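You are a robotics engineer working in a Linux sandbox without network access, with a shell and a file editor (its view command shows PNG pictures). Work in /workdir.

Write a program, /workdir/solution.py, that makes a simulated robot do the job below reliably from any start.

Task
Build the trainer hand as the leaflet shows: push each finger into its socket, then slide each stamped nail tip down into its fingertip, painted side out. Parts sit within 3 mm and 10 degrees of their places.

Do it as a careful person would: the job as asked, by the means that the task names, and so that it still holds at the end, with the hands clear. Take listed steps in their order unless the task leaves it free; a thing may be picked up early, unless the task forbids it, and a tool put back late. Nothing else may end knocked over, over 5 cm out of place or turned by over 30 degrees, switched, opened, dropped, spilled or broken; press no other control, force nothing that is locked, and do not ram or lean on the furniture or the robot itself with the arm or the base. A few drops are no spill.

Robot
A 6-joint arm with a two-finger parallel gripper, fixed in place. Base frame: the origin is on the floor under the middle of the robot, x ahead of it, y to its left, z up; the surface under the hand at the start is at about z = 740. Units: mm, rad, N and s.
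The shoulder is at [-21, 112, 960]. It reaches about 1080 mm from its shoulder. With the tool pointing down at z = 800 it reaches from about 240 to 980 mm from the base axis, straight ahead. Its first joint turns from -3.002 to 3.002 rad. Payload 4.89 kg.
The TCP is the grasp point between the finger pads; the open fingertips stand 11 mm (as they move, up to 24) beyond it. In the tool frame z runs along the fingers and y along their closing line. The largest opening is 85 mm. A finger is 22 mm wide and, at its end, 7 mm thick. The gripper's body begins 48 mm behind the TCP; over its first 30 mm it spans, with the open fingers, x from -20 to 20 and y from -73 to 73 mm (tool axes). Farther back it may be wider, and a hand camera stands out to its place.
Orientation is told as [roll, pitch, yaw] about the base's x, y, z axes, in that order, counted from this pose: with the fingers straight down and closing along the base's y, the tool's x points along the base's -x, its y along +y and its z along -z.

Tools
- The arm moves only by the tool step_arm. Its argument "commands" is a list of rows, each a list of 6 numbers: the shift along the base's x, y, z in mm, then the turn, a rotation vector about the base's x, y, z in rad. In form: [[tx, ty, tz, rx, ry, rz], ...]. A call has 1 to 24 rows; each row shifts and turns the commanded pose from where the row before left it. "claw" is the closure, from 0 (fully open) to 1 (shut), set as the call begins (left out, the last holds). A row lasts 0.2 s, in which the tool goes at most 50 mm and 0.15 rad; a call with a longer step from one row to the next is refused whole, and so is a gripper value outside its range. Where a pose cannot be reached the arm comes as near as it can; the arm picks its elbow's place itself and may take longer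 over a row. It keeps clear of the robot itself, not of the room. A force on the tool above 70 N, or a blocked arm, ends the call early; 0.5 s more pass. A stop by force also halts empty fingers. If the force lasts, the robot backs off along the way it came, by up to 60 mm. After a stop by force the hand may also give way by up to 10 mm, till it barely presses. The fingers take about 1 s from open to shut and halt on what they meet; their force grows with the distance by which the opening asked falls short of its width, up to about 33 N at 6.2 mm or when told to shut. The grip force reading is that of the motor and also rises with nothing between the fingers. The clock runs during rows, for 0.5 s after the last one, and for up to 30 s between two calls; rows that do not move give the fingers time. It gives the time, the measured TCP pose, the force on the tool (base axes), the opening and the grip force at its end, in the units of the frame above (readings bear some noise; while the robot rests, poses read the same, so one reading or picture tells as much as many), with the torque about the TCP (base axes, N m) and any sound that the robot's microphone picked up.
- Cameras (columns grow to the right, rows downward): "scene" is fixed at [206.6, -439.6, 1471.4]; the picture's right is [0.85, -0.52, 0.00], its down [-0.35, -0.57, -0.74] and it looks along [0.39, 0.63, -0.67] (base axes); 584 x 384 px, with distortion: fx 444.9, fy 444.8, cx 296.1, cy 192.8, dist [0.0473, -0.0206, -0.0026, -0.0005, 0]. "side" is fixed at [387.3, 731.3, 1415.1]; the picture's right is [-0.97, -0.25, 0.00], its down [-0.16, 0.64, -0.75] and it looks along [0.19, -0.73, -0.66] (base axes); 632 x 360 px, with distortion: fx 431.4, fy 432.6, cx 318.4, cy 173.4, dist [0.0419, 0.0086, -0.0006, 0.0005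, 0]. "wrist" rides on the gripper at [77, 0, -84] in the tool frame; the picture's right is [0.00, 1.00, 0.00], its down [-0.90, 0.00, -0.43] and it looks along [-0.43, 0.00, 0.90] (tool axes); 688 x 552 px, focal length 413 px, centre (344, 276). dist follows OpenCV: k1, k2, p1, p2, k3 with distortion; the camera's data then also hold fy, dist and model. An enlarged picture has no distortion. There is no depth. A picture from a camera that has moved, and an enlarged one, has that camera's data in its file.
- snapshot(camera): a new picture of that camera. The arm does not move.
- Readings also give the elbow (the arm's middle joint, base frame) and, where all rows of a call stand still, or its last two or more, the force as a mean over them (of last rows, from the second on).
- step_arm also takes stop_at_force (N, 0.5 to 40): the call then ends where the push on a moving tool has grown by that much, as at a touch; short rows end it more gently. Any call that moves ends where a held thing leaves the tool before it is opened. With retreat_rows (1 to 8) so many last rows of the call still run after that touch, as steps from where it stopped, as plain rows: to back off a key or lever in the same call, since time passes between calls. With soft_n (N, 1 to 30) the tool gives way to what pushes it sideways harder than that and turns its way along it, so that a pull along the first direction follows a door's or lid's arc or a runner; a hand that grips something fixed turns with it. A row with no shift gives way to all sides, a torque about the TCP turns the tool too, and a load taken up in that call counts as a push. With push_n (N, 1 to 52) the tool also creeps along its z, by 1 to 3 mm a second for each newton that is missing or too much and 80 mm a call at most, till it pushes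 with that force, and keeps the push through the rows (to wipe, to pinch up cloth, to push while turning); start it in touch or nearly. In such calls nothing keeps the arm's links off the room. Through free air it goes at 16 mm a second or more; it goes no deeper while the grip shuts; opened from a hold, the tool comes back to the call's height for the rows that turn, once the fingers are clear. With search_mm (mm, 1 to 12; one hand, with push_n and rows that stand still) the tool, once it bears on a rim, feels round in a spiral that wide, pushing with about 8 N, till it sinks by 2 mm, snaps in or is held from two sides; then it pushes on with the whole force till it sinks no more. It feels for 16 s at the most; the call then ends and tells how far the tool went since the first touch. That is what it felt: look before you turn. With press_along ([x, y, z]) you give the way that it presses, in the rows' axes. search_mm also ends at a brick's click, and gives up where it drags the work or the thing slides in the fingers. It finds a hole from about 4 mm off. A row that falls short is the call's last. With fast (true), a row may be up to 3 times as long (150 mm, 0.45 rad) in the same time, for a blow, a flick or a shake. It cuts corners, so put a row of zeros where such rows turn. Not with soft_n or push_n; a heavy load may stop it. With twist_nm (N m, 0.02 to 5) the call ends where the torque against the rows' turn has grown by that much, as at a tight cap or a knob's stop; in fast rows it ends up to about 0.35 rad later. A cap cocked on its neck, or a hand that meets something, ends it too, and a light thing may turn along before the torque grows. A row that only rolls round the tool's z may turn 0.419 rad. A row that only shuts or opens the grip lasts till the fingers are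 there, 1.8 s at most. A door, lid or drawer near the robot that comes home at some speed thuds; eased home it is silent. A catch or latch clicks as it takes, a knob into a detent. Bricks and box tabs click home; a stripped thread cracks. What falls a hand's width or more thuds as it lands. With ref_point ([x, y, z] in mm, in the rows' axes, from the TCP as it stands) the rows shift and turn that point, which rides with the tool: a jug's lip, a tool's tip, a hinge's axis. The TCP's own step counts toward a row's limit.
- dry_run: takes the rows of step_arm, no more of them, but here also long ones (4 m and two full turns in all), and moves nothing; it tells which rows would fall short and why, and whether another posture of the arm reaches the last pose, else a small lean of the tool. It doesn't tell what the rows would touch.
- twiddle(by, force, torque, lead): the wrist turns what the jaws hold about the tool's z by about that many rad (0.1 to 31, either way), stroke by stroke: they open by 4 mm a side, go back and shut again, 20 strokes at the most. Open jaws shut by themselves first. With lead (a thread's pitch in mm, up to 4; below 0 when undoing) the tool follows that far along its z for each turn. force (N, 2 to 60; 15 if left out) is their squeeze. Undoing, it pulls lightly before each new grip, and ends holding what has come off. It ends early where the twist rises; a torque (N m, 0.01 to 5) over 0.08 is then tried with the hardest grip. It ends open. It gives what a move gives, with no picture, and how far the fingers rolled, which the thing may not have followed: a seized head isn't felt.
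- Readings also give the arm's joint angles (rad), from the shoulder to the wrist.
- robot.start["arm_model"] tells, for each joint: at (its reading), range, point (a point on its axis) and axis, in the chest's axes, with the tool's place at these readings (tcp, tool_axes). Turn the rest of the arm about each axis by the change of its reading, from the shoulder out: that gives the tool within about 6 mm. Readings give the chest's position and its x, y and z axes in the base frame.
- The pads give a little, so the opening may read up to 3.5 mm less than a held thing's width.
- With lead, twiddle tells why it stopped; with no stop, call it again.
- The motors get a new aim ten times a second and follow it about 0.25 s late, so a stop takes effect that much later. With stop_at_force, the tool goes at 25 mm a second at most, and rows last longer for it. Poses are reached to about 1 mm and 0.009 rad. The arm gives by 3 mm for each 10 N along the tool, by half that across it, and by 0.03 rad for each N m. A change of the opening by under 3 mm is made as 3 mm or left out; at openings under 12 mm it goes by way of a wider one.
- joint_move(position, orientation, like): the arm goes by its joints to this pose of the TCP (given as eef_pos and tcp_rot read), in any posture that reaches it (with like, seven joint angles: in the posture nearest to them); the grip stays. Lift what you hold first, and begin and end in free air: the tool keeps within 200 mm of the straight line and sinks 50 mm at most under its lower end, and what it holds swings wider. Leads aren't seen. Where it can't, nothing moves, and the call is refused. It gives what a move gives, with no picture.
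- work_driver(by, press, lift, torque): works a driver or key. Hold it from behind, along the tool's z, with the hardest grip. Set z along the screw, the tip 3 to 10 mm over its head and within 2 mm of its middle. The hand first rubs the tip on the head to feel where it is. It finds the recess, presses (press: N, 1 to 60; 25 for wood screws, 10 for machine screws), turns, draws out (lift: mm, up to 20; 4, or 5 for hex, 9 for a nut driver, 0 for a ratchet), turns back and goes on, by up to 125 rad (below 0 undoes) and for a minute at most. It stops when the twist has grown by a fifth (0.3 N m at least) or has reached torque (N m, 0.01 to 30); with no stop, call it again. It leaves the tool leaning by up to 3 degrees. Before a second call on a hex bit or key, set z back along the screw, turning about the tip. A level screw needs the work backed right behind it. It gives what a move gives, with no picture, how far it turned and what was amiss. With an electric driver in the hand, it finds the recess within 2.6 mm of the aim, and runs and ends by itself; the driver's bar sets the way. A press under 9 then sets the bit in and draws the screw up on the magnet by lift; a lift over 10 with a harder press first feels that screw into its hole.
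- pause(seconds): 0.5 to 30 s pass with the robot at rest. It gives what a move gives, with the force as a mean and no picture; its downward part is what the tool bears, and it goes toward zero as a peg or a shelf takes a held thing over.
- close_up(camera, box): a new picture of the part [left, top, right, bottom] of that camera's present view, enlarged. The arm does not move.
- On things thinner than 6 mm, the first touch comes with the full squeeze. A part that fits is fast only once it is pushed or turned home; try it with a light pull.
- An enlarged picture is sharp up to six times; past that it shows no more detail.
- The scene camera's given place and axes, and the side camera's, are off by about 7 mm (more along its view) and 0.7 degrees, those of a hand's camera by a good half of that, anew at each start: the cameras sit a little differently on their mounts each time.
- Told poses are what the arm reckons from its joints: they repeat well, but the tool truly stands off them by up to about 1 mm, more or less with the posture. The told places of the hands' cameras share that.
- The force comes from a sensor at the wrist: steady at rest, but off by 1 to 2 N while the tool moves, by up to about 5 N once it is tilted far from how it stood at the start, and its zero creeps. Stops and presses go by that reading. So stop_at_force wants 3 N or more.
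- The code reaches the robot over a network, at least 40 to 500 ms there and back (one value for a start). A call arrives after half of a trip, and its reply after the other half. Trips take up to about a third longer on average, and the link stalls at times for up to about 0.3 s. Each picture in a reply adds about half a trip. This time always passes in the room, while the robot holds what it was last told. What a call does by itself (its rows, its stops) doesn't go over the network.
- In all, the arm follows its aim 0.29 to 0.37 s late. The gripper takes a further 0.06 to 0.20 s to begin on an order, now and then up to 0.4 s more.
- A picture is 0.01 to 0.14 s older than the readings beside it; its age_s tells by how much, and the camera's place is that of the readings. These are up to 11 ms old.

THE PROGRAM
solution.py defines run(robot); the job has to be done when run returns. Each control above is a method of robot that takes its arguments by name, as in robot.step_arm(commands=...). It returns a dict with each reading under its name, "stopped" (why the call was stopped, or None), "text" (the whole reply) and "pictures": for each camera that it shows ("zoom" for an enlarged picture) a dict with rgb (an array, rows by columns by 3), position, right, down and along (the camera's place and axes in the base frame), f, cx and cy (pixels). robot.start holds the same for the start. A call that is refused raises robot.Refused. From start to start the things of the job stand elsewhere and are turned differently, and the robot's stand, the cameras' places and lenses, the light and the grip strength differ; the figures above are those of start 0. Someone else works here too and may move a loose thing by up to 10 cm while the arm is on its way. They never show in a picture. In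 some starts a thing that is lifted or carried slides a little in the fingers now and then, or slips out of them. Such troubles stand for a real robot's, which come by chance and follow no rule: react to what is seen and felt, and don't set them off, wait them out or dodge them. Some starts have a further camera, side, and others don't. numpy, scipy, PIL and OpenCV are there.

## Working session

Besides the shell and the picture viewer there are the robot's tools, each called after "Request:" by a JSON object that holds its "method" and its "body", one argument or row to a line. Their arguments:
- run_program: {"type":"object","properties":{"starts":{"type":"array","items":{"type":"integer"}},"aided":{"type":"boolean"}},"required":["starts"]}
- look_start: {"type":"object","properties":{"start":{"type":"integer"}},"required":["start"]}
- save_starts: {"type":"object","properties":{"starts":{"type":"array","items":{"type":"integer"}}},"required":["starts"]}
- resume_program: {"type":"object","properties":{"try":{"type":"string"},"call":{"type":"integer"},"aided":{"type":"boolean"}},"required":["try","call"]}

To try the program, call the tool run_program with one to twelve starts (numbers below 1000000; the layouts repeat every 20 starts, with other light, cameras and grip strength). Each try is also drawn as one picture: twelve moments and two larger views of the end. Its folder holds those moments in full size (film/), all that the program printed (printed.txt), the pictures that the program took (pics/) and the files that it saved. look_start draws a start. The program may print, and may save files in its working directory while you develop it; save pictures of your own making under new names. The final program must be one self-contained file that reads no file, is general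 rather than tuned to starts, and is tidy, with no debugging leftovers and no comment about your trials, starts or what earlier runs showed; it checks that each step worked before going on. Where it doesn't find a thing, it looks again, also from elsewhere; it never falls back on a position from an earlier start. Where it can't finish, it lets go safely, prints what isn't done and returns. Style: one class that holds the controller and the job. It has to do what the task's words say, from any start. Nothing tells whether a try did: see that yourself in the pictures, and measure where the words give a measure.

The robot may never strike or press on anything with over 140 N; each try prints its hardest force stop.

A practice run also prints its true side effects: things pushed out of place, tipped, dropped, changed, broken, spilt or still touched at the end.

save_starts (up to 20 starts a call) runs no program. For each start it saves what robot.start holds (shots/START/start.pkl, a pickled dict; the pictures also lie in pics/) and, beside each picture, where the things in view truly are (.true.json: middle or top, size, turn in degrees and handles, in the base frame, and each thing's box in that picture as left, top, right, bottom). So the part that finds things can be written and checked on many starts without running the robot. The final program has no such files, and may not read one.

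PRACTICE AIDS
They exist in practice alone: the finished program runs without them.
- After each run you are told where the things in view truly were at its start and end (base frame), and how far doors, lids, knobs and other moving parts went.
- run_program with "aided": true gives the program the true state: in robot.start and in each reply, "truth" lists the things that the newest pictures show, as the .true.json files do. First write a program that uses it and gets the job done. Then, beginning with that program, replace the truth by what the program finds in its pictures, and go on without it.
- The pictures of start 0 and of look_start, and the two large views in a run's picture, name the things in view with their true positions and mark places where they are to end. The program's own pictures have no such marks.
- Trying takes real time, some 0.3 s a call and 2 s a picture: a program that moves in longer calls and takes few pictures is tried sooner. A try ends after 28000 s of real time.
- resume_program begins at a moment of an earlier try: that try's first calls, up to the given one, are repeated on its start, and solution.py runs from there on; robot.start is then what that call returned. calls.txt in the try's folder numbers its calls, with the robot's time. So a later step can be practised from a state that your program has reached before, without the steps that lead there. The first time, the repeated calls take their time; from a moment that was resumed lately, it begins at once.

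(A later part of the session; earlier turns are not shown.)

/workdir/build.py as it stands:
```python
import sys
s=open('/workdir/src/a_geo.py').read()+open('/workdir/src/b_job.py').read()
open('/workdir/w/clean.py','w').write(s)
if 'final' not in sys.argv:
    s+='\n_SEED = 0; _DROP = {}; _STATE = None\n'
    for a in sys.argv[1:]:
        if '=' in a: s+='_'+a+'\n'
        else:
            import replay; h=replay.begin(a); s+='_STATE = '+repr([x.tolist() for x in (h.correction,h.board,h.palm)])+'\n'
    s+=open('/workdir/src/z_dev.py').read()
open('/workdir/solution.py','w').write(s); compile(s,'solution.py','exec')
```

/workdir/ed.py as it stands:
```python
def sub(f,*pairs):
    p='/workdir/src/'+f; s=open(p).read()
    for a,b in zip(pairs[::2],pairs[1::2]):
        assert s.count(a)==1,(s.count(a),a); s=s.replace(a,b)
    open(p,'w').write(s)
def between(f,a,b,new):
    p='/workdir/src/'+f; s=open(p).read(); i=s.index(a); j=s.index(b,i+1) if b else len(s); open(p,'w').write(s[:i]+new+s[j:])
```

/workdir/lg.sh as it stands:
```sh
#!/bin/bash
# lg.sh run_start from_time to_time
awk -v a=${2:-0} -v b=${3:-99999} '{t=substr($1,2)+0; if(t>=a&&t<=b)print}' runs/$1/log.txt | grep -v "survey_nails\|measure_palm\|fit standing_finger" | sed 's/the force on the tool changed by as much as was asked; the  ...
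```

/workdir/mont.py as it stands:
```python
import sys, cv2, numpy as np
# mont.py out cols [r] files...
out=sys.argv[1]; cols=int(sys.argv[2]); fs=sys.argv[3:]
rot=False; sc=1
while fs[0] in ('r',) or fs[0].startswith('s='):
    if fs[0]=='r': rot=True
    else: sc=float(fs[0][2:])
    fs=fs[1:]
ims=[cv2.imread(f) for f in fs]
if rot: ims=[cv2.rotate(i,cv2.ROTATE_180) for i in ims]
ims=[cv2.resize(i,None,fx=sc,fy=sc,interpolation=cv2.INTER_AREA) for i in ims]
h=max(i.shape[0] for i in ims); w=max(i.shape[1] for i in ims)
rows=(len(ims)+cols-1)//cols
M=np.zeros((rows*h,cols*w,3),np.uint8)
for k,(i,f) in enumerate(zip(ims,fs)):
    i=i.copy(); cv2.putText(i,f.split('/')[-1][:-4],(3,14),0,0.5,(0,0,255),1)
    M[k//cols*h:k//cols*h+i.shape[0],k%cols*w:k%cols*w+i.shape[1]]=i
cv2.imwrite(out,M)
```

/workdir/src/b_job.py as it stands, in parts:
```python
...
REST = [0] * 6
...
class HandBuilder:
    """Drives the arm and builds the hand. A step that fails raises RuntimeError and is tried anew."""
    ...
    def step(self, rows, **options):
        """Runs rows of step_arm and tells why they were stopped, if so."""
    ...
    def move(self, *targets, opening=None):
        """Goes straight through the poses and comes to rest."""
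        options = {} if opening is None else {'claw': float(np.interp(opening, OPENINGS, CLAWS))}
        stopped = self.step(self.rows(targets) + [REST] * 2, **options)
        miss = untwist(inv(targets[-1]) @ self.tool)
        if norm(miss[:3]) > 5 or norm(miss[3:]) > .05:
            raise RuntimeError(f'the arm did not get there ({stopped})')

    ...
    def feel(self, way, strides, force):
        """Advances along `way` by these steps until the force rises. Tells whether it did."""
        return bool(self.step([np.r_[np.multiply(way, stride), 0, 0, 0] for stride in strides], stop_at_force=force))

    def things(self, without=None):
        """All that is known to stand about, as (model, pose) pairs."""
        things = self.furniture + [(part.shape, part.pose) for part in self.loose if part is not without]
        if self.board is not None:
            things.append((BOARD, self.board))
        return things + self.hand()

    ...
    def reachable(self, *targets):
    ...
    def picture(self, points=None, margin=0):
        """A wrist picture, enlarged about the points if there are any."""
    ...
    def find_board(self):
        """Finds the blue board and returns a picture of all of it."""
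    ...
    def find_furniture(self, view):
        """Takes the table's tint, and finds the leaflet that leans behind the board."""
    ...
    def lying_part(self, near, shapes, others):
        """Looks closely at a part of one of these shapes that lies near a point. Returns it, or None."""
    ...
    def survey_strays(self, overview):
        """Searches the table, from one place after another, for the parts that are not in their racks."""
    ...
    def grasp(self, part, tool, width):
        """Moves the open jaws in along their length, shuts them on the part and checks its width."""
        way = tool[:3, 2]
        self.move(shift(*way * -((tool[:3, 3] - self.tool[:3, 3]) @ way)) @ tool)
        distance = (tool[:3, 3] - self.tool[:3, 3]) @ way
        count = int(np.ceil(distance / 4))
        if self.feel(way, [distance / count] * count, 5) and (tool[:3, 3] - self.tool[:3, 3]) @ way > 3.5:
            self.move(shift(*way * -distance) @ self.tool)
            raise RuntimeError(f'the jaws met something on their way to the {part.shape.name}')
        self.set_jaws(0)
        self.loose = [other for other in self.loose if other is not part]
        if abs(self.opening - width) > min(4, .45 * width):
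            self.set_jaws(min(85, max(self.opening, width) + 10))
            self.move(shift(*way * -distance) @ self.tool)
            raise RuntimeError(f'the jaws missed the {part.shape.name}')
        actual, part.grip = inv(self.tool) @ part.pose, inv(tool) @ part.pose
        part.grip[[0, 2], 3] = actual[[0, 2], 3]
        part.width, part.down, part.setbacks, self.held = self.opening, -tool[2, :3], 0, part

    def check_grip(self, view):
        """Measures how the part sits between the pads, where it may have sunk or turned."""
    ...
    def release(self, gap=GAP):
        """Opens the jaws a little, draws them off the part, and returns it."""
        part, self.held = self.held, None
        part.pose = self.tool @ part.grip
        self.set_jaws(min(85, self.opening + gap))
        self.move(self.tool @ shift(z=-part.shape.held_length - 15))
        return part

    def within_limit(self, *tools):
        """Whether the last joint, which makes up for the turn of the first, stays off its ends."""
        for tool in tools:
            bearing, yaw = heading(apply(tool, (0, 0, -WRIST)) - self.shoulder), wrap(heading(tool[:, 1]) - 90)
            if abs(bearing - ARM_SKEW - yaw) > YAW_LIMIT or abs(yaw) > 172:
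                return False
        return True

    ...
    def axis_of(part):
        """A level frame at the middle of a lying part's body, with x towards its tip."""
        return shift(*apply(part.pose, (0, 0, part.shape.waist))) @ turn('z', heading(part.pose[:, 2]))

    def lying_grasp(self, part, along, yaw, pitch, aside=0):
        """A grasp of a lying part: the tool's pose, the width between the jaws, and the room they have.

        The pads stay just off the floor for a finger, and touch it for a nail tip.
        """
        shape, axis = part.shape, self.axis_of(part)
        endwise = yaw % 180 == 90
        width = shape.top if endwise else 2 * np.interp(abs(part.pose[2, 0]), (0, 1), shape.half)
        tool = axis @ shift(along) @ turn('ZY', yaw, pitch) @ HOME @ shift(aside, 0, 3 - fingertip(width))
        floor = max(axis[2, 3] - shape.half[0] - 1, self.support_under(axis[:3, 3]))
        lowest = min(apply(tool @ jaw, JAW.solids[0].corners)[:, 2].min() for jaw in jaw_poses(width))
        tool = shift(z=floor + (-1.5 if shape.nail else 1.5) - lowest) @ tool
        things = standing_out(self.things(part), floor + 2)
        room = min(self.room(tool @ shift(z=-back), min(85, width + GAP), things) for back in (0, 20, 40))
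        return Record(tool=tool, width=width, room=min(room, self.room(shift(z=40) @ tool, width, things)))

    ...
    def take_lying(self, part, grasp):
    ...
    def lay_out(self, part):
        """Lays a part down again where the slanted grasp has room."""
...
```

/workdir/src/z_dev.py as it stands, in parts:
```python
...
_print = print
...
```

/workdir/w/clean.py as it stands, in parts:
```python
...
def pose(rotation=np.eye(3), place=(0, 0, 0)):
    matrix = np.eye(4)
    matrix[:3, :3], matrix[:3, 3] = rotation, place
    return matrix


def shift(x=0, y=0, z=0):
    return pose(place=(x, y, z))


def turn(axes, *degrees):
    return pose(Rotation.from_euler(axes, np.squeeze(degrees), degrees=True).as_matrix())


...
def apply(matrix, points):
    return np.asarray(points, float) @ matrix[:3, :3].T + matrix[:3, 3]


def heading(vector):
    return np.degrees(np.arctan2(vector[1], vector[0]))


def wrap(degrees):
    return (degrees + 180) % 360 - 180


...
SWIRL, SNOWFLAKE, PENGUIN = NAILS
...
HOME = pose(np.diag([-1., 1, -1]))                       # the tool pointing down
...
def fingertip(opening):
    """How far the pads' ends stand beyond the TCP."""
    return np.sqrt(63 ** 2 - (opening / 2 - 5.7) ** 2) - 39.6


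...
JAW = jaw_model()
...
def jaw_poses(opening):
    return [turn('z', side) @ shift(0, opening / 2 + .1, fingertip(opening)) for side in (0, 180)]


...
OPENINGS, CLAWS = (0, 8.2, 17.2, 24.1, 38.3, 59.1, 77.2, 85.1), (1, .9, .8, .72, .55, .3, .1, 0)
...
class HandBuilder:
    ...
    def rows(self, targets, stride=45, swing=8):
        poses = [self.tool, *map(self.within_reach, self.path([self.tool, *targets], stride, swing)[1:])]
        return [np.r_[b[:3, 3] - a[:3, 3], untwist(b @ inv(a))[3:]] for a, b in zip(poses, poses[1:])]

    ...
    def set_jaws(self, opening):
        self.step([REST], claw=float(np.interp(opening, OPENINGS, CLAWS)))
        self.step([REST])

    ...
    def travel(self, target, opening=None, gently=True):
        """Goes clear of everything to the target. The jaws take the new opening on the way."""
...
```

Request:
{"method": "resume_program", "body": {
  "try": "016_start34",
  "call": 189
}}

```text
start 34: the program ran to its end; ended at 833 s after 210 calls; force stops 0; side effects: none; picture: runs/019_start34/film.png
truly, at the start (base frame, mm): trainer long finger middle [575.0, 364.0, 798.0], turned -76.0 degrees; trainer thumb middle [503.0, 297.0, 750.0], turned 0.0 degrees; trainer medium finger middle [575.0, 280.0, 791.0], turned -112.0 degrees; trainer little finger middle [575.0, 238.0, 784.0], turned -82.0 degrees; trainer medium finger middle [575.0, 196.0, 791.0], turned -65.0 degrees; blue swirl nail tip middle [573.0, -31.0, 765.0], turned -90.0 degrees; white snowflake nail tip middle [573.0, -73.0, 765.0], turned -90.0 degrees; blue swirl nail tip middle [573.0, -115.0, 765.0], turned -90.0 degrees; teal penguin nail tip middle [573.0, -157.0, 765.0], turned -90.0 degrees; blue swirl nail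 tip middle [573.0, -199.0, 765.0], turned -90.0 degrees
truly, at the end (base frame, mm): trainer long finger middle [595.0, 88.0, 882.0], turned -90.0 degrees; trainer thumb middle [596.0, 144.0, 829.0], turned -90.0 degrees; trainer medium finger middle [595.0, 62.0, 875.0], turned -90.0 degrees; trainer little finger middle [595.0, 36.0, 868.0], turned -90.0 degrees; trainer medium finger middle [595.0, 113.0, 875.0], turned -90.0 degrees; blue swirl nail tip middle [433.0, 22.0, 742.0], turned -39.0 degrees; white snowflake nail tip middle [590.0, 62.0, 920.0], turned -90.0 degrees; blue swirl nail tip middle [589.0, 113.0, 920.0], turned -90.0 degrees; teal penguin nail tip middle [590.0, 144.0, 862.0], turned -90.0 degrees; blue swirl nail tip middle [589.0, 87.0, 934.0], turned -90.0 degrees; trainer palm middle [595.0, 81.0, 798.0], turned -90.0 degrees; blue parts board middle [595.0, 80.0, 752.0], turned -90.0 degrees; trainer hand leaflet middle [882.0, 101.0, 873.0], turned -81.0 degrees
Setback: the jaws met something on their way to the blue swirl nail tip
Setback: the jaws met something on their way to the blue swirl nail tip
Setback: the jaws met something on their way to the blue swirl nail tip
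Setback: the jaws met something on their way to the blue swirl nail tip
Setback: the jaws met something on their way to the blue swirl nail tip
Setback: the jaws met something on their way to the blue swirl nail tip
Not done: the blue swirl nail tip (little)
clock 832.9 real 567 cpu 26 pictures 55
```

```bash
cd /workdir && ./lg.sh 019_start34 395 440 250 | grep -v check_hand | head -30; ./lg.sh 019_start34 590 660 250 | grep -v check_hand | head -50
```

```text
[402] picture 0 look [ 573.56   82.8  1153.56]
[402]    fit board_in  [0] [ 0.37  0.13 -0.04] 0.78 979
[402]    best find_palm  [596.    76.25 748.25] 0.71
[404] picture 1 look [ 542.55   87.55 1029.25]
[409] picture 2 look [ 461.96 -113.19  893.69]
[412] picture 3 look [492.39  31.57 893.68]
[414] picture 4 look [430.49 -66.47 883.78]
[414]    best lying_part blue swirl nail tip [444.65  36.73 742.68] 0.83
[414]    fit lying_part blue swirl nail tip [3, 4] [-0.68  0.08  0.03 -0.07 -0.02] 0.82 64
[414] survey [595.83  81.57 748.25] 0.06 [595.96  76.16 748.38] 0.33 [-0.16  1.2   6.28  1.21 -0.4  -4.28] [('white ', [574.0, -71.0, 748.0], 0), ('blue s', [574.0, -113.0, 748.0], 0), ('teal p', [574.0, -155.0, 748.0], 0), ('blue s', [574.0, -197.0,
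[422] picture 5 take_upright [ 574.64 -113.7   817.67]
[422]    fit take_upright blue swirl nail tip [5] [-0.    0.03 -0.02 -1.22 -0.94] 0.71 7
[426]    feel 5 None [ 574.27 -113.32  790.71] [-0.2, 0.6, 0.0] 13.7 foot 
[429] grasped blue swirl nail tip 3.2 3.1 [ 0.2   0.59 -0.22]
[436] picture 6 fit_part [590.87 114.59 984.96]
[436]    fit check_grip blue swirl nail tip [6] [-0.04 -0.03  0.03  0.03 -0.04 -0.26] 0.75 5
[436]    grip  [-0.04 -0.03  0.03  0.03 -0.04 -0.26]
[436]    fit sight_seat medium finger [6] [ 0.11  0.1  -0.02 -0.15] 0.5 4
[606] picture 17 take_lying [407.55  -9.17 790.11]
[606]    fit take_lying blue swirl nail tip [17] [-2.09 -0.11 -0.08 -0.05 -0.6  -0.31] 0.85 33
[612]    feel 5 stopped in row 11: F [423.32  10.04 764.57] [1.9, -0.1, -1.7] 23.9 foot 
[613] !! Setback: the jaws met something on their way to the blue swirl nail tip
[621] picture 18 look [ 572.42   81.41 1154.32]
[621]    fit board_in  [18] [ 0.41  0.15 -0.05] 0.78 972
[621]    best find_palm  [595.74  76.31 748.25] 0.65
[624] picture 19 look [ 542.6    87.95 1028.07]
[628] picture 20 look [ 460.51 -113.58  894.12]
[631] picture 21 look [491.48  31.35 893.5 ]
[633] picture 22 look [430.87 -66.11 883.35]
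[633]    best lying_part blue swirl nail tip [444.69  36.78 742.89] 0.83
[633]    fit lying_part blue swirl nail tip [21, 22] [-0.67  0.09  0.03 -0.1   0.06] 0.82 64
[633] survey [595.52  81.5  748.25] 0.02 [595.91  76.26 748.13] -0.07 [-0.16  1.2   6.28  1.21 -0.4  -4.28] [('blue s', [445.0, 37.0, 742.0], -129)]
[644] picture 23 take_lying [407.04  -9.61 790.51]
[644]    fit take_lying blue swirl nail tip [23] [-2.3  -0.13  0.09 -0.07 -0.79  0.29] 0.85 34
[649]    feel 5 stopped in row 11: F [422.52   9.44 764.76] [2.5, 0.4, -1.2] 23.6 foot 
[651] !! Setback: the jaws met something on their way to the blue swirl nail tip
[659] picture 24 look [ 572.24   81.85 1154.08]
[659]    fit board_in  [24] [ 0.4   0.1  -0.04] 0.78 980
[659]    best find_palm  [595.95  76.12 748.25] 0.64
```

```bash
cd /workdir && python - <<'E'
from ed import *
sub('b_job.py','''        if self.feel(way, [distance / count] * count, 5) and (tool[:3, 3] - self.tool[:3, 3]) @ way > 3.5:
''','''        slack = 6 if part.shape.nail and not part.upright else 3.5
        if self.feel(way, [distance / count] * count, 5) and (tool[:3, 3] - self.tool[:3, 3]) @ way > slack:
''','(-1.5 if shape.nail else 1.5)','(-1 if shape.nail else 1.5)')
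E
python build.py 016_start34 SEED=9;  grep -n "" runs/019_start34/calls.txt | awk '$2>590 && $2<612' | head -20
```

```text
287:287 595.0 s step_arm
288:288 597.2 s step_arm
289:289 606.5 s step_arm
290:290 606.7 s close_up
291:291 608.4 s step_arm
292:292 611.5 s step_arm
```

Request:
{"method": "resume_program", "body": {
  "try": "019_start34",
  "call": 287
}}

```text
start 34: the program ran to its end; ended at 980 s after 199 calls; force stops 0; side effects: none; picture: runs/020_start34/film.png
truly, at the start (base frame, mm): trainer long finger middle [575.0, 364.0, 798.0], turned -76.0 degrees; trainer thumb middle [503.0, 297.0, 750.0], turned 0.0 degrees; trainer medium finger middle [575.0, 280.0, 791.0], turned -112.0 degrees; trainer little finger middle [575.0, 238.0, 784.0], turned -82.0 degrees; trainer medium finger middle [575.0, 196.0, 791.0], turned -65.0 degrees; blue swirl nail tip middle [573.0, -31.0, 765.0], turned -90.0 degrees; white snowflake nail tip middle [573.0, -73.0, 765.0], turned -90.0 degrees; blue swirl nail tip middle [573.0, -115.0, 765.0], turned -90.0 degrees; teal penguin nail tip middle [573.0, -157.0, 765.0], turned -90.0 degrees; blue swirl nail tip middle [573.0, -199.0, 765.0], turned -90.0 degrees
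truly, at the end (base frame, mm): trainer long finger middle [595.0, 87.0, 882.0], turned -90.0 degrees; trainer thumb middle [596.0, 144.0, 829.0], turned -90.0 degrees; trainer medium finger middle [595.0, 62.0, 875.0], turned -90.0 degrees; trainer little finger middle [595.0, 36.0, 868.0], turned -90.0 degrees; trainer medium finger middle [595.0, 113.0, 875.0], turned -90.0 degrees; blue swirl nail tip middle [806.0, -38.0, 746.0], turned 10.0 degrees; white snowflake nail tip middle [590.0, 62.0, 920.0], turned -90.0 degrees; blue swirl nail tip middle [589.0, 113.0, 920.0], turned -90.0 degrees; teal penguin nail tip middle [590.0, 144.0, 862.0], turned -90.0 degrees; blue swirl nail tip middle [589.0, 87.0, 934.0], turned -90.0 degrees; trainer palm middle [595.0, 81.0, 798.0], turned -90.0 degrees; blue parts board middle [595.0, 80.0, 752.0], turned -90.0 degrees; trainer hand leaflet middle [882.0, 101.0, 873.0], turned -81.0 degrees
Setback: the jaws missed the blue swirl nail tip
Setback: the blue swirl nail tip slipped out of the jaws
Setback: the blue swirl nail tip slipped out of the jaws
Setback: the blue swirl nail tip slipped out of the jaws
Setback: no blue swirl nail tip is to be seen
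Setback: no blue swirl nail tip is to be seen
Not done: the blue swirl nail tip (little)
clock 980.3 real 778 cpu 30 pictures 67
```

```bash
cd /workdir && ./lg.sh 020_start34 590 900 200 | grep -v "check_hand\|board_in\|find_palm\| look \|survey \[" | head -70
```

```text
[618]    best lying_part blue swirl nail tip [444.84  36.64 742.69] 0.81
[618]    fit lying_part blue swirl nail tip [4, 5] [-0.68  0.06  0.08  0.26  0.07] 0.79 60
[629] picture 6 take_lying [406.64  -9.18 791.1 ]
[629]    fit take_lying blue swirl nail tip [6] [-2.08 -0.13 -0.18 -0.11 -0.74  0.23] 0.85 33
[634]    feel 5 stopped in row 11: F [424.52   9.58 764.72] [2.9, 1.0, -1.4] 23.6 foot 
[641] !! Setback: the jaws missed the blue swirl nail tip
[661]    best lying_part blue swirl nail tip [453.14  36.12 742.67] 0.76
[661]    fit lying_part blue swirl nail tip [10, 11] [-0.41 -0.02  0.22  0.81  1.37] 0.75 50
[672] picture 12 take_lying [414.37  -9.3  790.88]
[672]    fit take_lying blue swirl nail tip [12] [-1.92 -0.22  0.13 -0.65 -0.63  0.17] 0.81 30
[677]    feel 5 stopped in row 11: F [431.05   9.52 764.87] [2.2, 0.5, -1.2] 23.2 foot 
[680] grasped blue swirl nail tip 12.0 13.0 [ 0.02  0.21 -3.86]
[687] picture 13 rack [552.95 -72.13 824.81]
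[687]    fit check_grip blue swirl nail tip [13] [ 0.03 -0.06 -0.14  0.08  0.06 -0.25] 0.68 10
[687]    grip  [ 0.03 -0.06 -0.14  0.08  0.06 -0.25]
[687]    fit rack  [13] [ 0.01 -0.4  -0.04] 0.73 214
[697]    feel 6 stopped in row 9: F [552.86 -72.36 789.97] [0.8, -1.1, -1.9] 11.6 foot [574.06 -72.43 754.74]
[698] STOP stopped in row 1: the held thing left the tool; the commanded pose is now the measured one [553.06 -71.86 797.77] 0.0 [0.8, -0.7, -2.8]
[698] !! Setback: the blue swirl nail tip slipped out of the jaws
[716]    best lying_part blue swirl nail tip [605.93 -89.25 751.84] 0.84
[716]    fit lying_part blue swirl nail tip [17, 18] [-1.31  0.08  0.    0.13 -0.72] 0.83 68
[724] picture 19 take_lying [614.35 -73.53 810.01]
[724]    fit take_lying blue swirl nail tip [19] [ 0.12  0.32  0.29 -0.84  0.37  1.05] 0.58 10
[729]    feel 5 stopped in row 11: F [615.13 -73.71 770.08] [-0.5, 0.9, 0.0] 45.2 foot 
[732] grasped blue swirl nail tip 34.0 34 [-0.69  0.35 -1.75]
[740]    feel 5 stopped in row 10: F [451.23 -68.71 763.68] [-0.2, 1.2, 0.3] 34.0 foot [445.58 -85.59 742.95]
[749]    best lying_part blue swirl nail tip [445.54 -85.58 743.8 ] 0.63
[749]    fit lying_part blue swirl nail tip [20, 21] [-0.84 -0.4  -0.05  1.07  0.29] 0.63 35
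[759] picture 22 take_lying [446.35 -26.37 790.01]
[759]    fit take_lying blue swirl nail tip [22] [-1.9   0.27 -0.49  0.14  0.21  0.16] 0.76 26
[764]    feel 5 stopped in row 10: F [445.93 -53.03 764.88] [-2.8, 0.5, 0.5] 23.9 foot 
[767] grasped blue swirl nail tip 12.3 13.0 [ 0.55  0.14 -3.34]
[773] picture 23 rack [ 551.62 -155.71  821.66]
[773]    fit check_grip blue swirl nail tip [23] [-0.6  -0.02 -0.27  0.01 -0.27  0.01] 0.69 10
[773]    grip  [-0.6  -0.02 -0.27  0.01 -0.27  0.01]
[773]    fit rack  [23] [ 0.26 -0.55 -0.21] 0.77 257
[783]    feel 6 stopped in row 9: F [ 550.83 -156.42  786.68] [0.6, -0.3, -3.2] 12.0 foot [ 574.2  -156.61  754.54]
[784] STOP stopped in row 1: the held thing left the tool; the commanded pose is now the measured one [ 550.93 -156.12  794.68] 0.0 [0.9, -0.9, -3.7]
[784] !! Setback: the blue swirl nail tip slipped out of the jaws
[802]    best lying_part blue swirl nail tip [ 639.54 -150.7   749.11] 0.66
[802]    fit lying_part blue swirl nail tip [27, 28] [ 0.42  0.01  0.11  0.08 -0.39] 0.65 40
[813] picture 29 take_lying [ 586.22 -179.61  798.98]
[813]    fit take_lying blue swirl nail tip [29] [-1.39 -0.42 -0.21 -0.4  -0.33  0.26] 0.85 34
[818]    feel 5 stopped in row 11: F [ 611.12 -166.94  772.97] [2.0, -0.4, -3.0] 23.2 foot 
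[821] grasped blue swirl nail tip 12.3 13.0 [ 0.82  0.11 -3.19]
[828] STOP stopped in row 24: the held thing left the tool; the commanded pose is now the measured on [551.12 -72.04 822.87] 0.0 [1.2, -0.6, -3.2]
[828] !! Setback: the blue swirl nail tip slipped out of the jaws
[877] !! Setback: no blue swirl nail tip is to be seen
```

View /workdir/runs/020_start34/film.png

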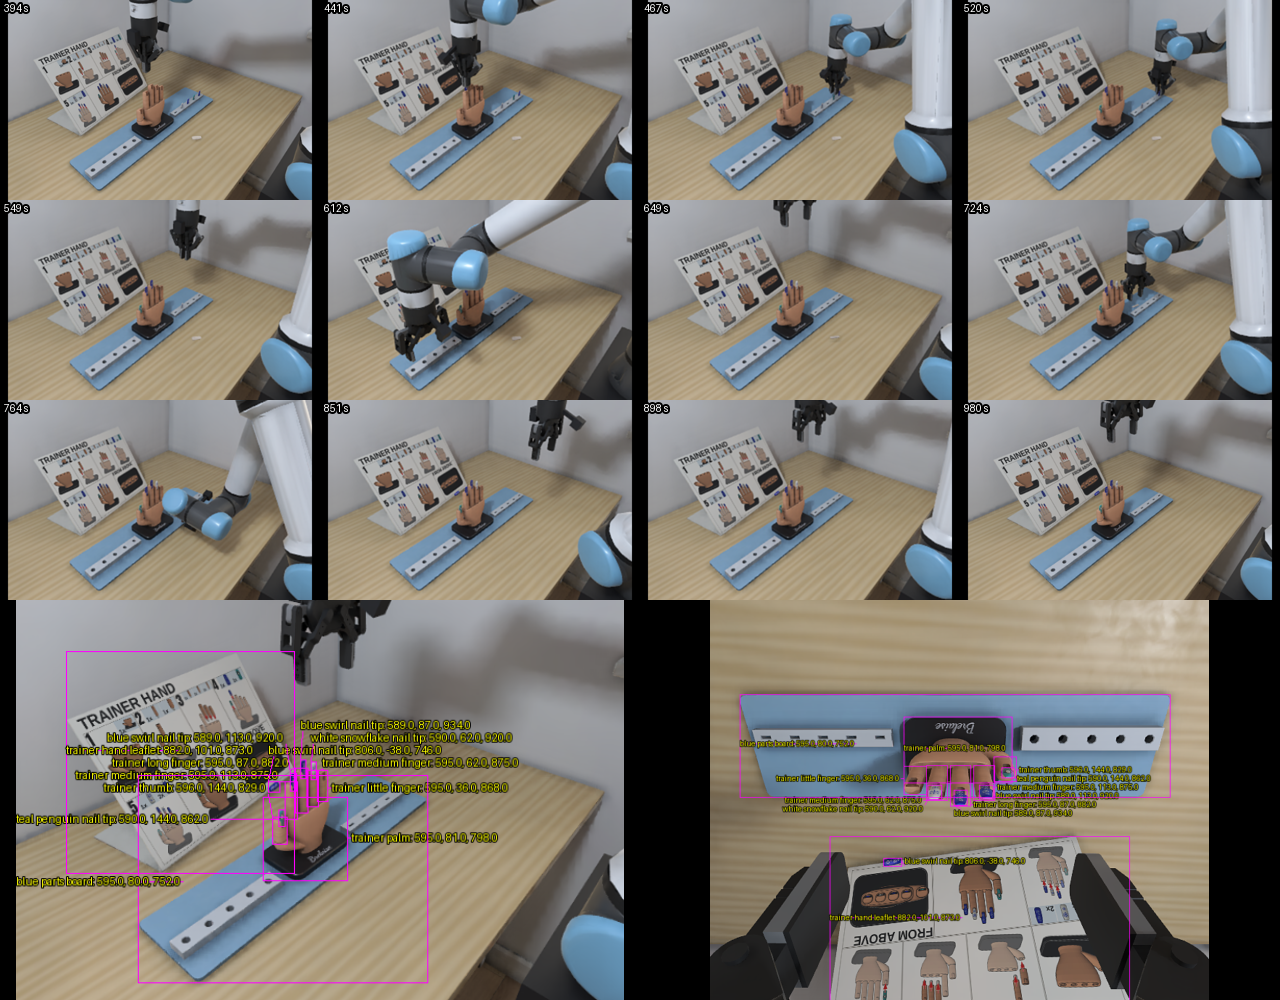

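```bash
cd /workdir && python mont.py w/m.png 3 s=0.7 runs/020_start34/o0{12,13,19,22,23,29}.jpg
```

```text
(no output)
```

View /workdir/w/m.png

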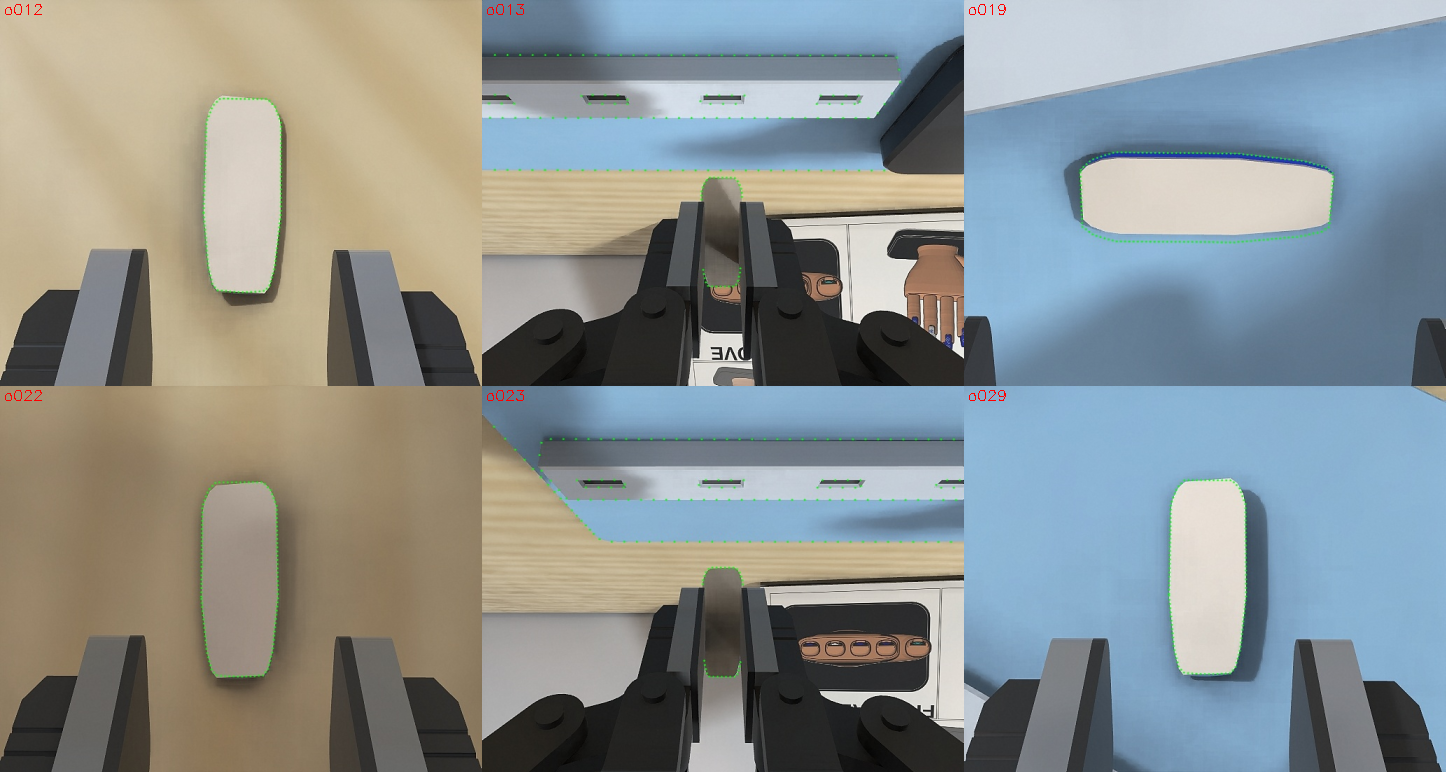

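```bash
cd /workdir && python - <<'E'
from ed import *
sub('b_job.py','''        lowest = min(apply(tool @ jaw, JAW.solids[0].corners)[:, 2].min() for jaw in jaw_poses(width))
        tool = shift(z=floor + (-1 if shape.nail else 1.5) - lowest) @ tool
''','''        lowest = apply(tool, [(x, 0, fingertip(width)) for x in (-11, 11)])[:, 2].min()
        tool = shift(z=floor + (-1 if shape.nail else .8) - lowest) @ tool
''','''        slack = 6 if part.shape.nail and not part.upright else 3.5
''','','@ way > slack:','@ way > 3.5:')
s=open('build.py').read()
s=s.replace("    s+=open('/workdir/src/z_dev.py').read()\n","    s+=open('/workdir/src/z_dev.py').read()\n    if any(a.startswith('EXP=') for a in sys.argv): s+=open('/workdir/src/z_exp.py').read()\n")
open('build.py','w').write(s)
E
cat > src/z_exp.py <<'E'

def _exp(s):
    s.find_furniture(s.find_board()); ov = None
    spot = np.array([433., 22, 745]); ask = [0]
    sj = s.set_jaws
    s.set_jaws = lambda o: sj(ask[0] if o == 0 else o)
    for pitch, corner, ask[0] in _EXP:
        part = s.lying_part(spot, [SWIRL], s.things())
        if not part:
            s.loose = []; s.survey_strays(s.find_board()); part = s.loose.pop()
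        side = 'back' if part.pose[2, 0] > 0 else 'paint'
        try:
            p = np.radians(pitch); along = corner - (17 - 3 * np.sin(p) + 11 * np.cos(p))
            g = s.lying_grasp(part, along, 0, pitch)
            if not (g.room > 6 and s.within_limit(g.tool) and s.reachable(g.tool)):
                a = ask[0]; ask[0] = 0; s.loose = [part]; s.lay_out(part); ask[0] = a
                side = 'back' if part.pose[2, 0] > 0 else 'paint'; g = s.lying_grasp(part, along, 0, pitch)
            s.take_lying(part, g); w0 = s.opening; f0 = s.reply['grasp_force']
            up = shift(z=25) @ s.tool
            s.move(up)
            goal = shift(*apply(s.board, (-190, -100, 70))) @ turn('z', 0) @ turn('y', -45) @ HOME
            s.move(goal); s.step([REST] * 24); s.step([REST] * 24)
            v = s.picture(apply(s.tool @ part.grip, [(0, 0, 0), (0, 0, 34)]), 10); s.check_grip(v)
            w1 = s.opening
            s.move(shift(z=-45) @ goal); w2 = s.opening
            _print('EXP', pitch, corner, ask[0], side, 'held', w0, f0, w1, w2)
            s.release(); spot = apply(part.pose, (0, 0, 17)); spot[2] = 745
        except RuntimeError as e:
            _print('EXP', pitch, corner, ask[0], side, 'LOST', e); spot = s.axis_of(part)[:3, 3]; spot[2] = 745
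            if s.held: s.release()
HandBuilder.run = _exp
E
python build.py 016_start34 SEED=9 "EXP=[(45,16,11),(45,16,11),(20,18,11),(20,18,11),(45,16,11),(20,18,11),(45,16,0),(20,18,0),(45,16,0),(20,18,0)]"
```

```text
(no output)
```

Request:
{"method": "resume_program", "body": {
  "try": "019_start34",
  "call": 287
}}

```text
start 34: the program ran to its end; ended at 1068 s after 726 calls; force stops 4, the hardest at 75 N; side effects: none; picture: runs/021_start34/film.png
truly, at the start (base frame, mm): trainer long finger middle [575.0, 364.0, 798.0], turned -76.0 degrees; trainer thumb middle [503.0, 297.0, 750.0], turned 0.0 degrees; trainer medium finger middle [575.0, 280.0, 791.0], turned -112.0 degrees; trainer little finger middle [575.0, 238.0, 784.0], turned -82.0 degrees; trainer medium finger middle [575.0, 196.0, 791.0], turned -65.0 degrees; blue swirl nail tip middle [573.0, -31.0, 765.0], turned -90.0 degrees; white snowflake nail tip middle [573.0, -73.0, 765.0], turned -90.0 degrees; blue swirl nail tip middle [573.0, -115.0, 765.0], turned -90.0 degrees; teal penguin nail tip middle [573.0, -157.0, 765.0], turned -90.0 degrees; blue swirl nail tip middle [573.0, -199.0, 765.0], turned -90.0 degrees
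truly, at the end (base frame, mm): trainer long finger middle [595.0, 87.0, 882.0], turned -90.0 degrees; trainer thumb middle [596.0, 144.0, 829.0], turned -90.0 degrees; trainer medium finger middle [595.0, 62.0, 875.0], turned -90.0 degrees; trainer little finger middle [595.0, 36.0, 868.0], turned -90.0 degrees; trainer medium finger middle [595.0, 113.0, 875.0], turned -90.0 degrees; blue swirl nail tip middle [362.0, -6.0, 742.0], turned 116.0 degrees; white snowflake nail tip middle [590.0, 62.0, 920.0], turned -90.0 degrees; blue swirl nail tip middle [589.0, 113.0, 920.0], turned -90.0 degrees; teal penguin nail tip middle [590.0, 144.0, 862.0], turned -90.0 degrees; blue swirl nail tip middle [589.0, 87.0, 934.0], turned -90.0 degrees; trainer palm middle [595.0, 81.0, 798.0], turned -90.0 degrees; blue parts board middle [595.0, 80.0, 752.0], turned -90.0 degrees
EXP 45 16 11 back LOST the blue swirl nail tip slipped out of the jaws
EXP 45 16 0 back LOST the blue swirl nail tip slipped out of the jaws
EXP 20 18 0 back LOST the jaws missed the blue swirl nail tip
EXP 20 18 0 back LOST the jaws missed the blue swirl nail tip
EXP 45 16 0 back LOST the blue swirl nail tip slipped out of the jaws
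EXP 20 18 0 paint LOST the jaws missed the blue swirl nail tip
EXP 45 16 0 paint LOST the arm did not get there (stopped in row 1: the force on the tool passed its limit at 70 N (the readings are from after the stop); the commanded pose is now the measured one)
EXP 20 18 0 paint LOST the jaws missed the blue swirl nail tip
EXP 45 16 0 paint LOST the jaws missed the blue swirl nail tip
EXP 20 18 0 paint LOST the blue swirl nail tip is no longer where it was
clock 1068.0 real 1052 cpu 19 pictures 42
```

```bash
cd /workdir && ./lg.sh 021_start34 590 1100 170 | grep -v "check_hand\|board_in\|find_palm\| look \|survey \[\|best lying\|picture" | awk '!/STOP/ || c++<14' | head -70
```

```text
[607]    fit lying_part blue swirl nail tip [1, 2] [-0.59  0.08  0.14  0.01  0.17] 0.8 62
[618]    fit take_lying blue swirl nail tip [3] [-2.19 -0.16 -0.05 -0.03 -0.79  0.09] 0.85 33
[623]    feel 5 stopped in row 10: F [428.53  17.33 764.65] [2.2, 0.2, -0.4] 23.6 foot 
[626] STOP stopped in row 1: the held thing left the tool; the commanded pose is now the measured one [429.53  16.23 764.85] 12.7 [2.6, 0.5, -1.6]
[626] grasped blue swirl nail tip 12.7 13.0 [ 0.56  1.04 -1.25]
[631] STOP stopped in row 9: the held thing left the tool; the commanded pose is now the measured one [418.93   0.13 827.75] 11.2 [0.3, 0.6, -0.2]
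[662]    fit lying_part blue swirl nail tip [10, 11] [-0.9   0.08 -0.04 -0.06 -1.17] 0.7 43
[698]    fit take_lying blue swirl nail tip [12] [-1.07  0.28  0.77 -0.29 -0.44 -1.22] 0.73 19
[704]    feel 5 stopped in row 11: F [308.96   7.87 766.43] [-1.9, 1.3, 1.6] 23.6 foot 
[706] grasped blue swirl nail tip 12.7 13.0 [ 0.11 -1.19 -1.89]
[708] STOP stopped in row 3: the held thing left the tool; the commanded pose is now the measured one [308.96   7.97 811.43] 0.0 [-1.4, 0.6, 0.0]
[715]    fit lying_part blue swirl nail tip [13, 14] [-1.71 -0.01  0.02 -0.1  -0.97] 0.76 54
[757]    fit take_lying blue swirl nail tip [15] [-0.51 -0.14  0.43 -0.21 -0.25 -1.56] 0.75 20
[762]    feel 5 stopped in row 10: F [307.03 -34.65 766.42] [-1.1, 1.2, 0.8] 23.6 foot 
[778]    fit lying_part blue swirl nail tip [16, 17] [-1.76 -0.01  0.   -0.05 -0.65] 0.77 57
[820]    fit take_lying blue swirl nail tip [18] [-0.71  0.28  0.58 -0.43 -0.76 -1.11] 0.76 21
[825]    feel 5 stopped in row 11: F [308.07 -29.16 766.53] [-1.2, 1.4, 1.6] 23.9 foot 
[841]    fit lying_part blue swirl nail tip [19, 20] [-1.45  0.    0.02 -0.   -1.85] 0.8 61
[882]    fit take_lying blue swirl nail tip [21] [-0.55  0.07  0.66 -0.4   0.12 -1.71] 0.75 19
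[887]    feel 5 stopped in row 10: F [308.07 -25.26 766.31] [-1.2, 1.1, 1.5] 23.9 foot 
[890] grasped blue swirl nail tip 12.7 13.0 [-0.34  0.06 -1.49]
[892] STOP stopped in row 3: the held thing left the tool; the commanded pose is now the measured one [308.27 -25.06 811.11] 0.0 [-1.5, 0.6, 0.5]
[921]    fit lying_part blue swirl nail tip [27, 28] [ 0.   -0.    0.    0.   -0.02] 0.9 77
[932]    fit take_lying blue swirl nail tip [29] [ 0.31  0.14 -0.12  0.13  3.98  0.24] 0.92 38
[937]    feel 5 stopped in row 10: F [331.77  48.25 764.22] [-0.7, 0.6, 0.4] 23.6 foot 
[939] STOP stopped in row 1: the held thing left the tool; the commanded pose is now the measured one [332.67  48.25 767.02] 0.0 [-0.4, 0.3, 1.0]
[952]    fit lying_part blue swirl nail tip [30, 31] [-0.   -0.   -0.    0.   -0.03] 0.9 78
[973]    fit take_lying blue swirl nail tip [32] [-0.47  0.21  0.28  0.09  1.34 -1.34] 0.91 40
[978]    feel 5 None [332.58  48.46 762.12] [-0.4, 0.3, -0.4] 45.2 foot 
[980] STOP stopped in row 1: the force on the tool passed its limit at 70 N (the readings are from af [332.48  48.36 763.82] 33.6 [10.3, -1.0, 8.9]
[981] STOP stopped in row 1: the force on the tool passed its limit at 75 N (the readings are from af [331.38  48.96 767.32] 33.6 [-0.8, 0.4, 1.5]
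[981] grasped blue swirl nail tip 33.6 34 [ 1.25 -0.19 -5.69]
[982] STOP stopped in row 1: the force on the tool passed its limit at 70 N (the readings are from af [331.48  48.86 770.02] 33.6 [2.7, -2.0, 5.8]
[984] STOP stopped in row 1: the force on the tool passed its limit at 70 N (the readings are from af [330.58  49.36 762.92] 45.2 [-0.6, 0.4, -0.9]
[988] STOP stopped in row 3: the held thing left the tool; the commanded pose is now the measured one [329.88  49.86 793.62] 42.4 [-0.6, 0.6, -0.6]
[994]    fit lying_part blue swirl nail tip [33, 34] [-0.   -0.   -0.    0.01 -0.05] 0.86 74
[1005]    fit take_lying blue swirl nail tip [35] [ 0.33  0.15 -0.04 -0.    2.13  0.06] 0.93 38
[1010]    feel 5 stopped in row 11: F [357.07  76.96 764.42] [-0.4, 0.3, -0.2] 23.9 foot 
[1012] STOP stopped in row 1: the held thing left the tool; the commanded pose is now the measured one [356.87  77.36 766.52] 0.0 [0.6, 0.1, 1.9]
[1025]    fit lying_part blue swirl nail tip [36, 37] [-0.    0.   -0.    0.   -0.04] 0.87 76
[1036]    fit take_lying blue swirl nail tip [38] [-0.33  0.3   0.09 -0.02  1.22  0.07] 0.92 38
[1041]    feel 5 stopped in row 10: F [349.49  90.76 764.13] [-1.0, 0.5, 0.1] 23.2 foot 
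[1043] STOP stopped in row 1: the held thing left the tool; the commanded pose is now the measured one [349.79  91.16 766.93] 0.0 [-1.2, 0.0, 1.1]
[1056]    fit lying_part blue swirl nail tip [39, 40] [-0.02 -0.   -0.    0.   -0.15] 0.9 80
[1068]    fit take_lying blue swirl nail tip [41] [-0.    0.02 -0.    0.   -0.    0.  ] 0.03 -33
```

```bash
cd /workdir && cat > src/z_exp.py <<'E'

def _find(s, spot):
    part = s.lying_part(np.array([*spot[:2], 745.]), [SWIRL], s.things())
    if not part:
        s.loose = []; s.survey_strays(s.find_board()); part = s.loose.pop()
    return part

def _exp(s):
    s.move(shift(z=60) @ s.tool); s.find_furniture(s.find_board())
    spot = np.array(_SPOT)
    for mode, lift, ask in _EXP:
        part = _find(s, spot); spot = s.axis_of(part)[:3, 3]
        side = 'back' if part.pose[2, 0] > 0 else 'paint'
        g = min((s.lying_grasp(part, 0, yaw, 0) for yaw in (90, -90)), key=lambda g: abs(wrap(heading(g.tool[:, 1]) - 90)))
        s.travel(g.tool @ shift(z=-12), 41)
        s.feel((0, 0, -1), [2] * 4 + [.6] * 14, 3); z0 = s.tool[2, 3]; o0 = s.opening; f0 = s.reply['wrist_force']
        claw = float(np.interp(ask, OPENINGS, CLAWS)); stops = []
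        if mode == 'push':
            stops.append(s.step([REST] * 4, push_n=lift)); stops.append(s.step([REST] * 6, push_n=lift, claw=claw))
        else:
            if lift: s.step([[0, 0, lift, 0, 0, 0], REST])
            stops.append(s.step([REST] * 6, claw=claw))
        z1 = s.tool[2, 3]; o1 = s.opening; f1 = s.reply['wrist_force']; gf = s.reply['grasp_force']
        stops.append(s.step([[0, 0, 8, 0, 0, 0]] * 3 + [REST] * 2)); o2 = s.opening
        if o2 > 25 and not any(stops):
            goal = shift(*apply(s.board, (-170, -100, 0))[:2], s.tool[2, 3]) @ turn('z', 30) @ HOME
            stops.append(s.step(s.rows([goal], 20) + [REST] * 20)); spot = s.tool[:3, 3]
            s.picture(apply(s.tool, [(0, -20, 20), (0, 20, 20)]), 10)
        o3 = s.opening
        s.step([[0, 0, (z0 + 2.5 - s.tool[2, 3]) / 3, 0, 0, 0]] * 3 + [REST]); s.set_jaws(45); s.step([[0, 0, 20, 0, 0, 0]] * 2)
        _print('EXP', mode, lift, ask, side, 'tip at touch %.1f closed %.1f' % (z0 - fingertip(o0), z1 - fingertip(34)), f0, f1, 'open', o0, o1, o2, o3, 'grip', gf, [x[17:60] for x in stops if x])
HandBuilder.run = _exp
E
awk '$2>936 && $2<950' runs/021_start34/calls.txt | head; python build.py 016_start34 SEED=9 "SPOT=(352,55)" "EXP=[('lift',0.8,0),('lift',0.8,31),('push',2,0),('push',2,31),('lift',0,31),('lift',1.2,0),('lift',0.8,0),('lift',0.8,31),('push',2,0),('push',2,31)]"
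```

```text
897 937.0 s step_arm
898 938.9 s step_arm
899 940.0 s step_arm
900 941.8 s step_arm
901 942.9 s step_arm
902 944.3 s step_arm
903 949.8 s step_arm
```

Request:
{"method": "resume_program", "body": {
  "try": "021_start34",
  "call": 902
}}

```text
start 34: the program ran to its end; ended at 1311 s after 183 calls; force stops 1, the hardest at 70 N; side effects: none; picture: runs/022_start34/film.png
truly, at the start (base frame, mm): trainer long finger middle [575.0, 364.0, 798.0], turned -76.0 degrees; trainer thumb middle [503.0, 297.0, 750.0], turned 0.0 degrees; trainer medium finger middle [575.0, 280.0, 791.0], turned -112.0 degrees; trainer little finger middle [575.0, 238.0, 784.0], turned -82.0 degrees; trainer medium finger middle [575.0, 196.0, 791.0], turned -65.0 degrees; blue swirl nail tip middle [573.0, -31.0, 765.0], turned -90.0 degrees; white snowflake nail tip middle [573.0, -73.0, 765.0], turned -90.0 degrees; blue swirl nail tip middle [573.0, -115.0, 765.0], turned -90.0 degrees; teal penguin nail tip middle [573.0, -157.0, 765.0], turned -90.0 degrees; blue swirl nail tip middle [573.0, -199.0, 765.0], turned -90.0 degrees
truly, at the end (base frame, mm): trainer long finger middle [595.0, 87.0, 882.0], turned -90.0 degrees; trainer thumb middle [596.0, 144.0, 829.0], turned -90.0 degrees; trainer medium finger middle [595.0, 62.0, 875.0], turned -90.0 degrees; trainer little finger middle [595.0, 36.0, 868.0], turned -90.0 degrees; trainer medium finger middle [595.0, 113.0, 875.0], turned -90.0 degrees; blue swirl nail tip middle [425.0, -20.0, 742.0], turned 30.0 degrees; white snowflake nail tip middle [590.0, 62.0, 920.0], turned -90.0 degrees; blue swirl nail tip middle [589.0, 113.0, 920.0], turned -90.0 degrees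; teal penguin nail tip middle [590.0, 144.0, 862.0], turned -90.0 degrees; blue swirl nail tip middle [589.0, 87.0, 934.0], turned -90.0 degrees; trainer palm middle [595.0, 81.0, 798.0], turned -90.0 degrees; blue parts board middle [595.0, 80.0, 752.0], turned -90.0 degrees
EXP lift 0.8 0 back tip at touch 741.2 closed 741.5 [-0.8, 0.4, 0.0] [-0.7, 0.6, -0.3] open 40.9 34.0 34.0 34.0 grip 42.6 []
EXP lift 0.8 31 back tip at touch 740.9 closed 741.3 [-0.5, 0.8, -0.1] [-0.4, 0.8, -0.3] open 40.9 34.0 34.0 34.0 grip 20.5 []
EXP push 2 0 back tip at touch 740.9 closed 741.4 [-0.5, 0.6, 0.8] [-0.5, 0.5, 0.1] open 40.9 34.0 34.0 34.0 grip 40.1 []
EXP push 2 31 back tip at touch 741.0 closed 741.2 [-0.6, 0.7, 0.1] [-1.1, 0.4, 2.6] open 40.9 34.0 34.0 34.0 grip 20.2 []
EXP lift 0 31 back tip at touch 741.0 closed 741.2 [-0.9, 0.6, 0.3] [-0.9, 0.4, 2.9] open 40.9 34.4 34.4 34.4 grip 20.3 []
EXP lift 1.2 0 back tip at touch 741.1 closed 741.8 [-0.2, 0.2, -0.1] [-0.6, -0.3, 0.6] open 40.9 0.0 0.0 0.0 grip 28.4 []
EXP lift 0.8 0 back tip at touch 741.0 closed 741.5 [-0.5, 0.4, -0.3] [-0.5, 0.3, -0.1] open 40.9 34.0 34.0 34.0 grip 43.2 []
EXP lift 0.8 31 back tip at touch 741.0 closed 741.2 [-0.3, 0.2, 0.4] [-0.8, 0.3, -0.2] open 41.6 34.0 34.0 34.0 grip 20.9 []
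EXP push 2 0 back tip at touch 741.1 closed 741.4 [-0.6, 0.1, 0.0] [-3.6, 1.1, -2.0] open 41.2 34.0 34.0 34.0 grip 43.5 [' the force on the tool passed its limit at ']
EXP push 2 31 back tip at touch 740.8 closed 741.0 [-0.5, 0.3, -0.5] [-0.6, 0.5, -0.3] open 40.9 34.0 34.0 34.0 grip 19.8 []
clock 1310.9 real 1315 cpu 10 pictures 39
```

```bash
cd /workdir && python mont.py w/m.png 4 s=0.55 runs/021_start34/o03{0,1,2}.jpg runs/022_start34/o00{2,3,4,5,6}.jpg; ./lg.sh 022_start34 0 1000 150 | head -20
```

```text
[953] picture 0 look [ 573.06   83.09 1154.4 ]
[953]    fit board_in  [0] [ 0.43  0.13 -0.08] 0.8 1022
[956] picture 1 look [404.19  54.66 890.29]
[962] picture 2 look [ 572.43   81.42 1153.61]
[962]    fit board_in  [2] [ 0.31  0.02 -0.05] 0.79 995
[965] picture 3 look [ 622.72  -38.22 1064.46]
[968] picture 4 look [ 622.82  261.53 1063.01]
[972] picture 5 look [ 413.01  -38.13 1063.5 ]
[975] picture 6 look [438.15  -8.05 893.75]
[978] picture 7 look [384.09 -99.02 883.59]
[978]    best lying_part blue swirl nail tip [389.72   8.84 741.81] 0.61
[978]    fit lying_part blue swirl nail tip [6, 7] [ 0.16  0.6   0.25 -0.12 -0.34] 0.64 36
[989]    feel 3 stopped in row 12: F [387.32  -8.53 762.87] [-0.8, 0.4, 0.0] 40.9 foot 
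```

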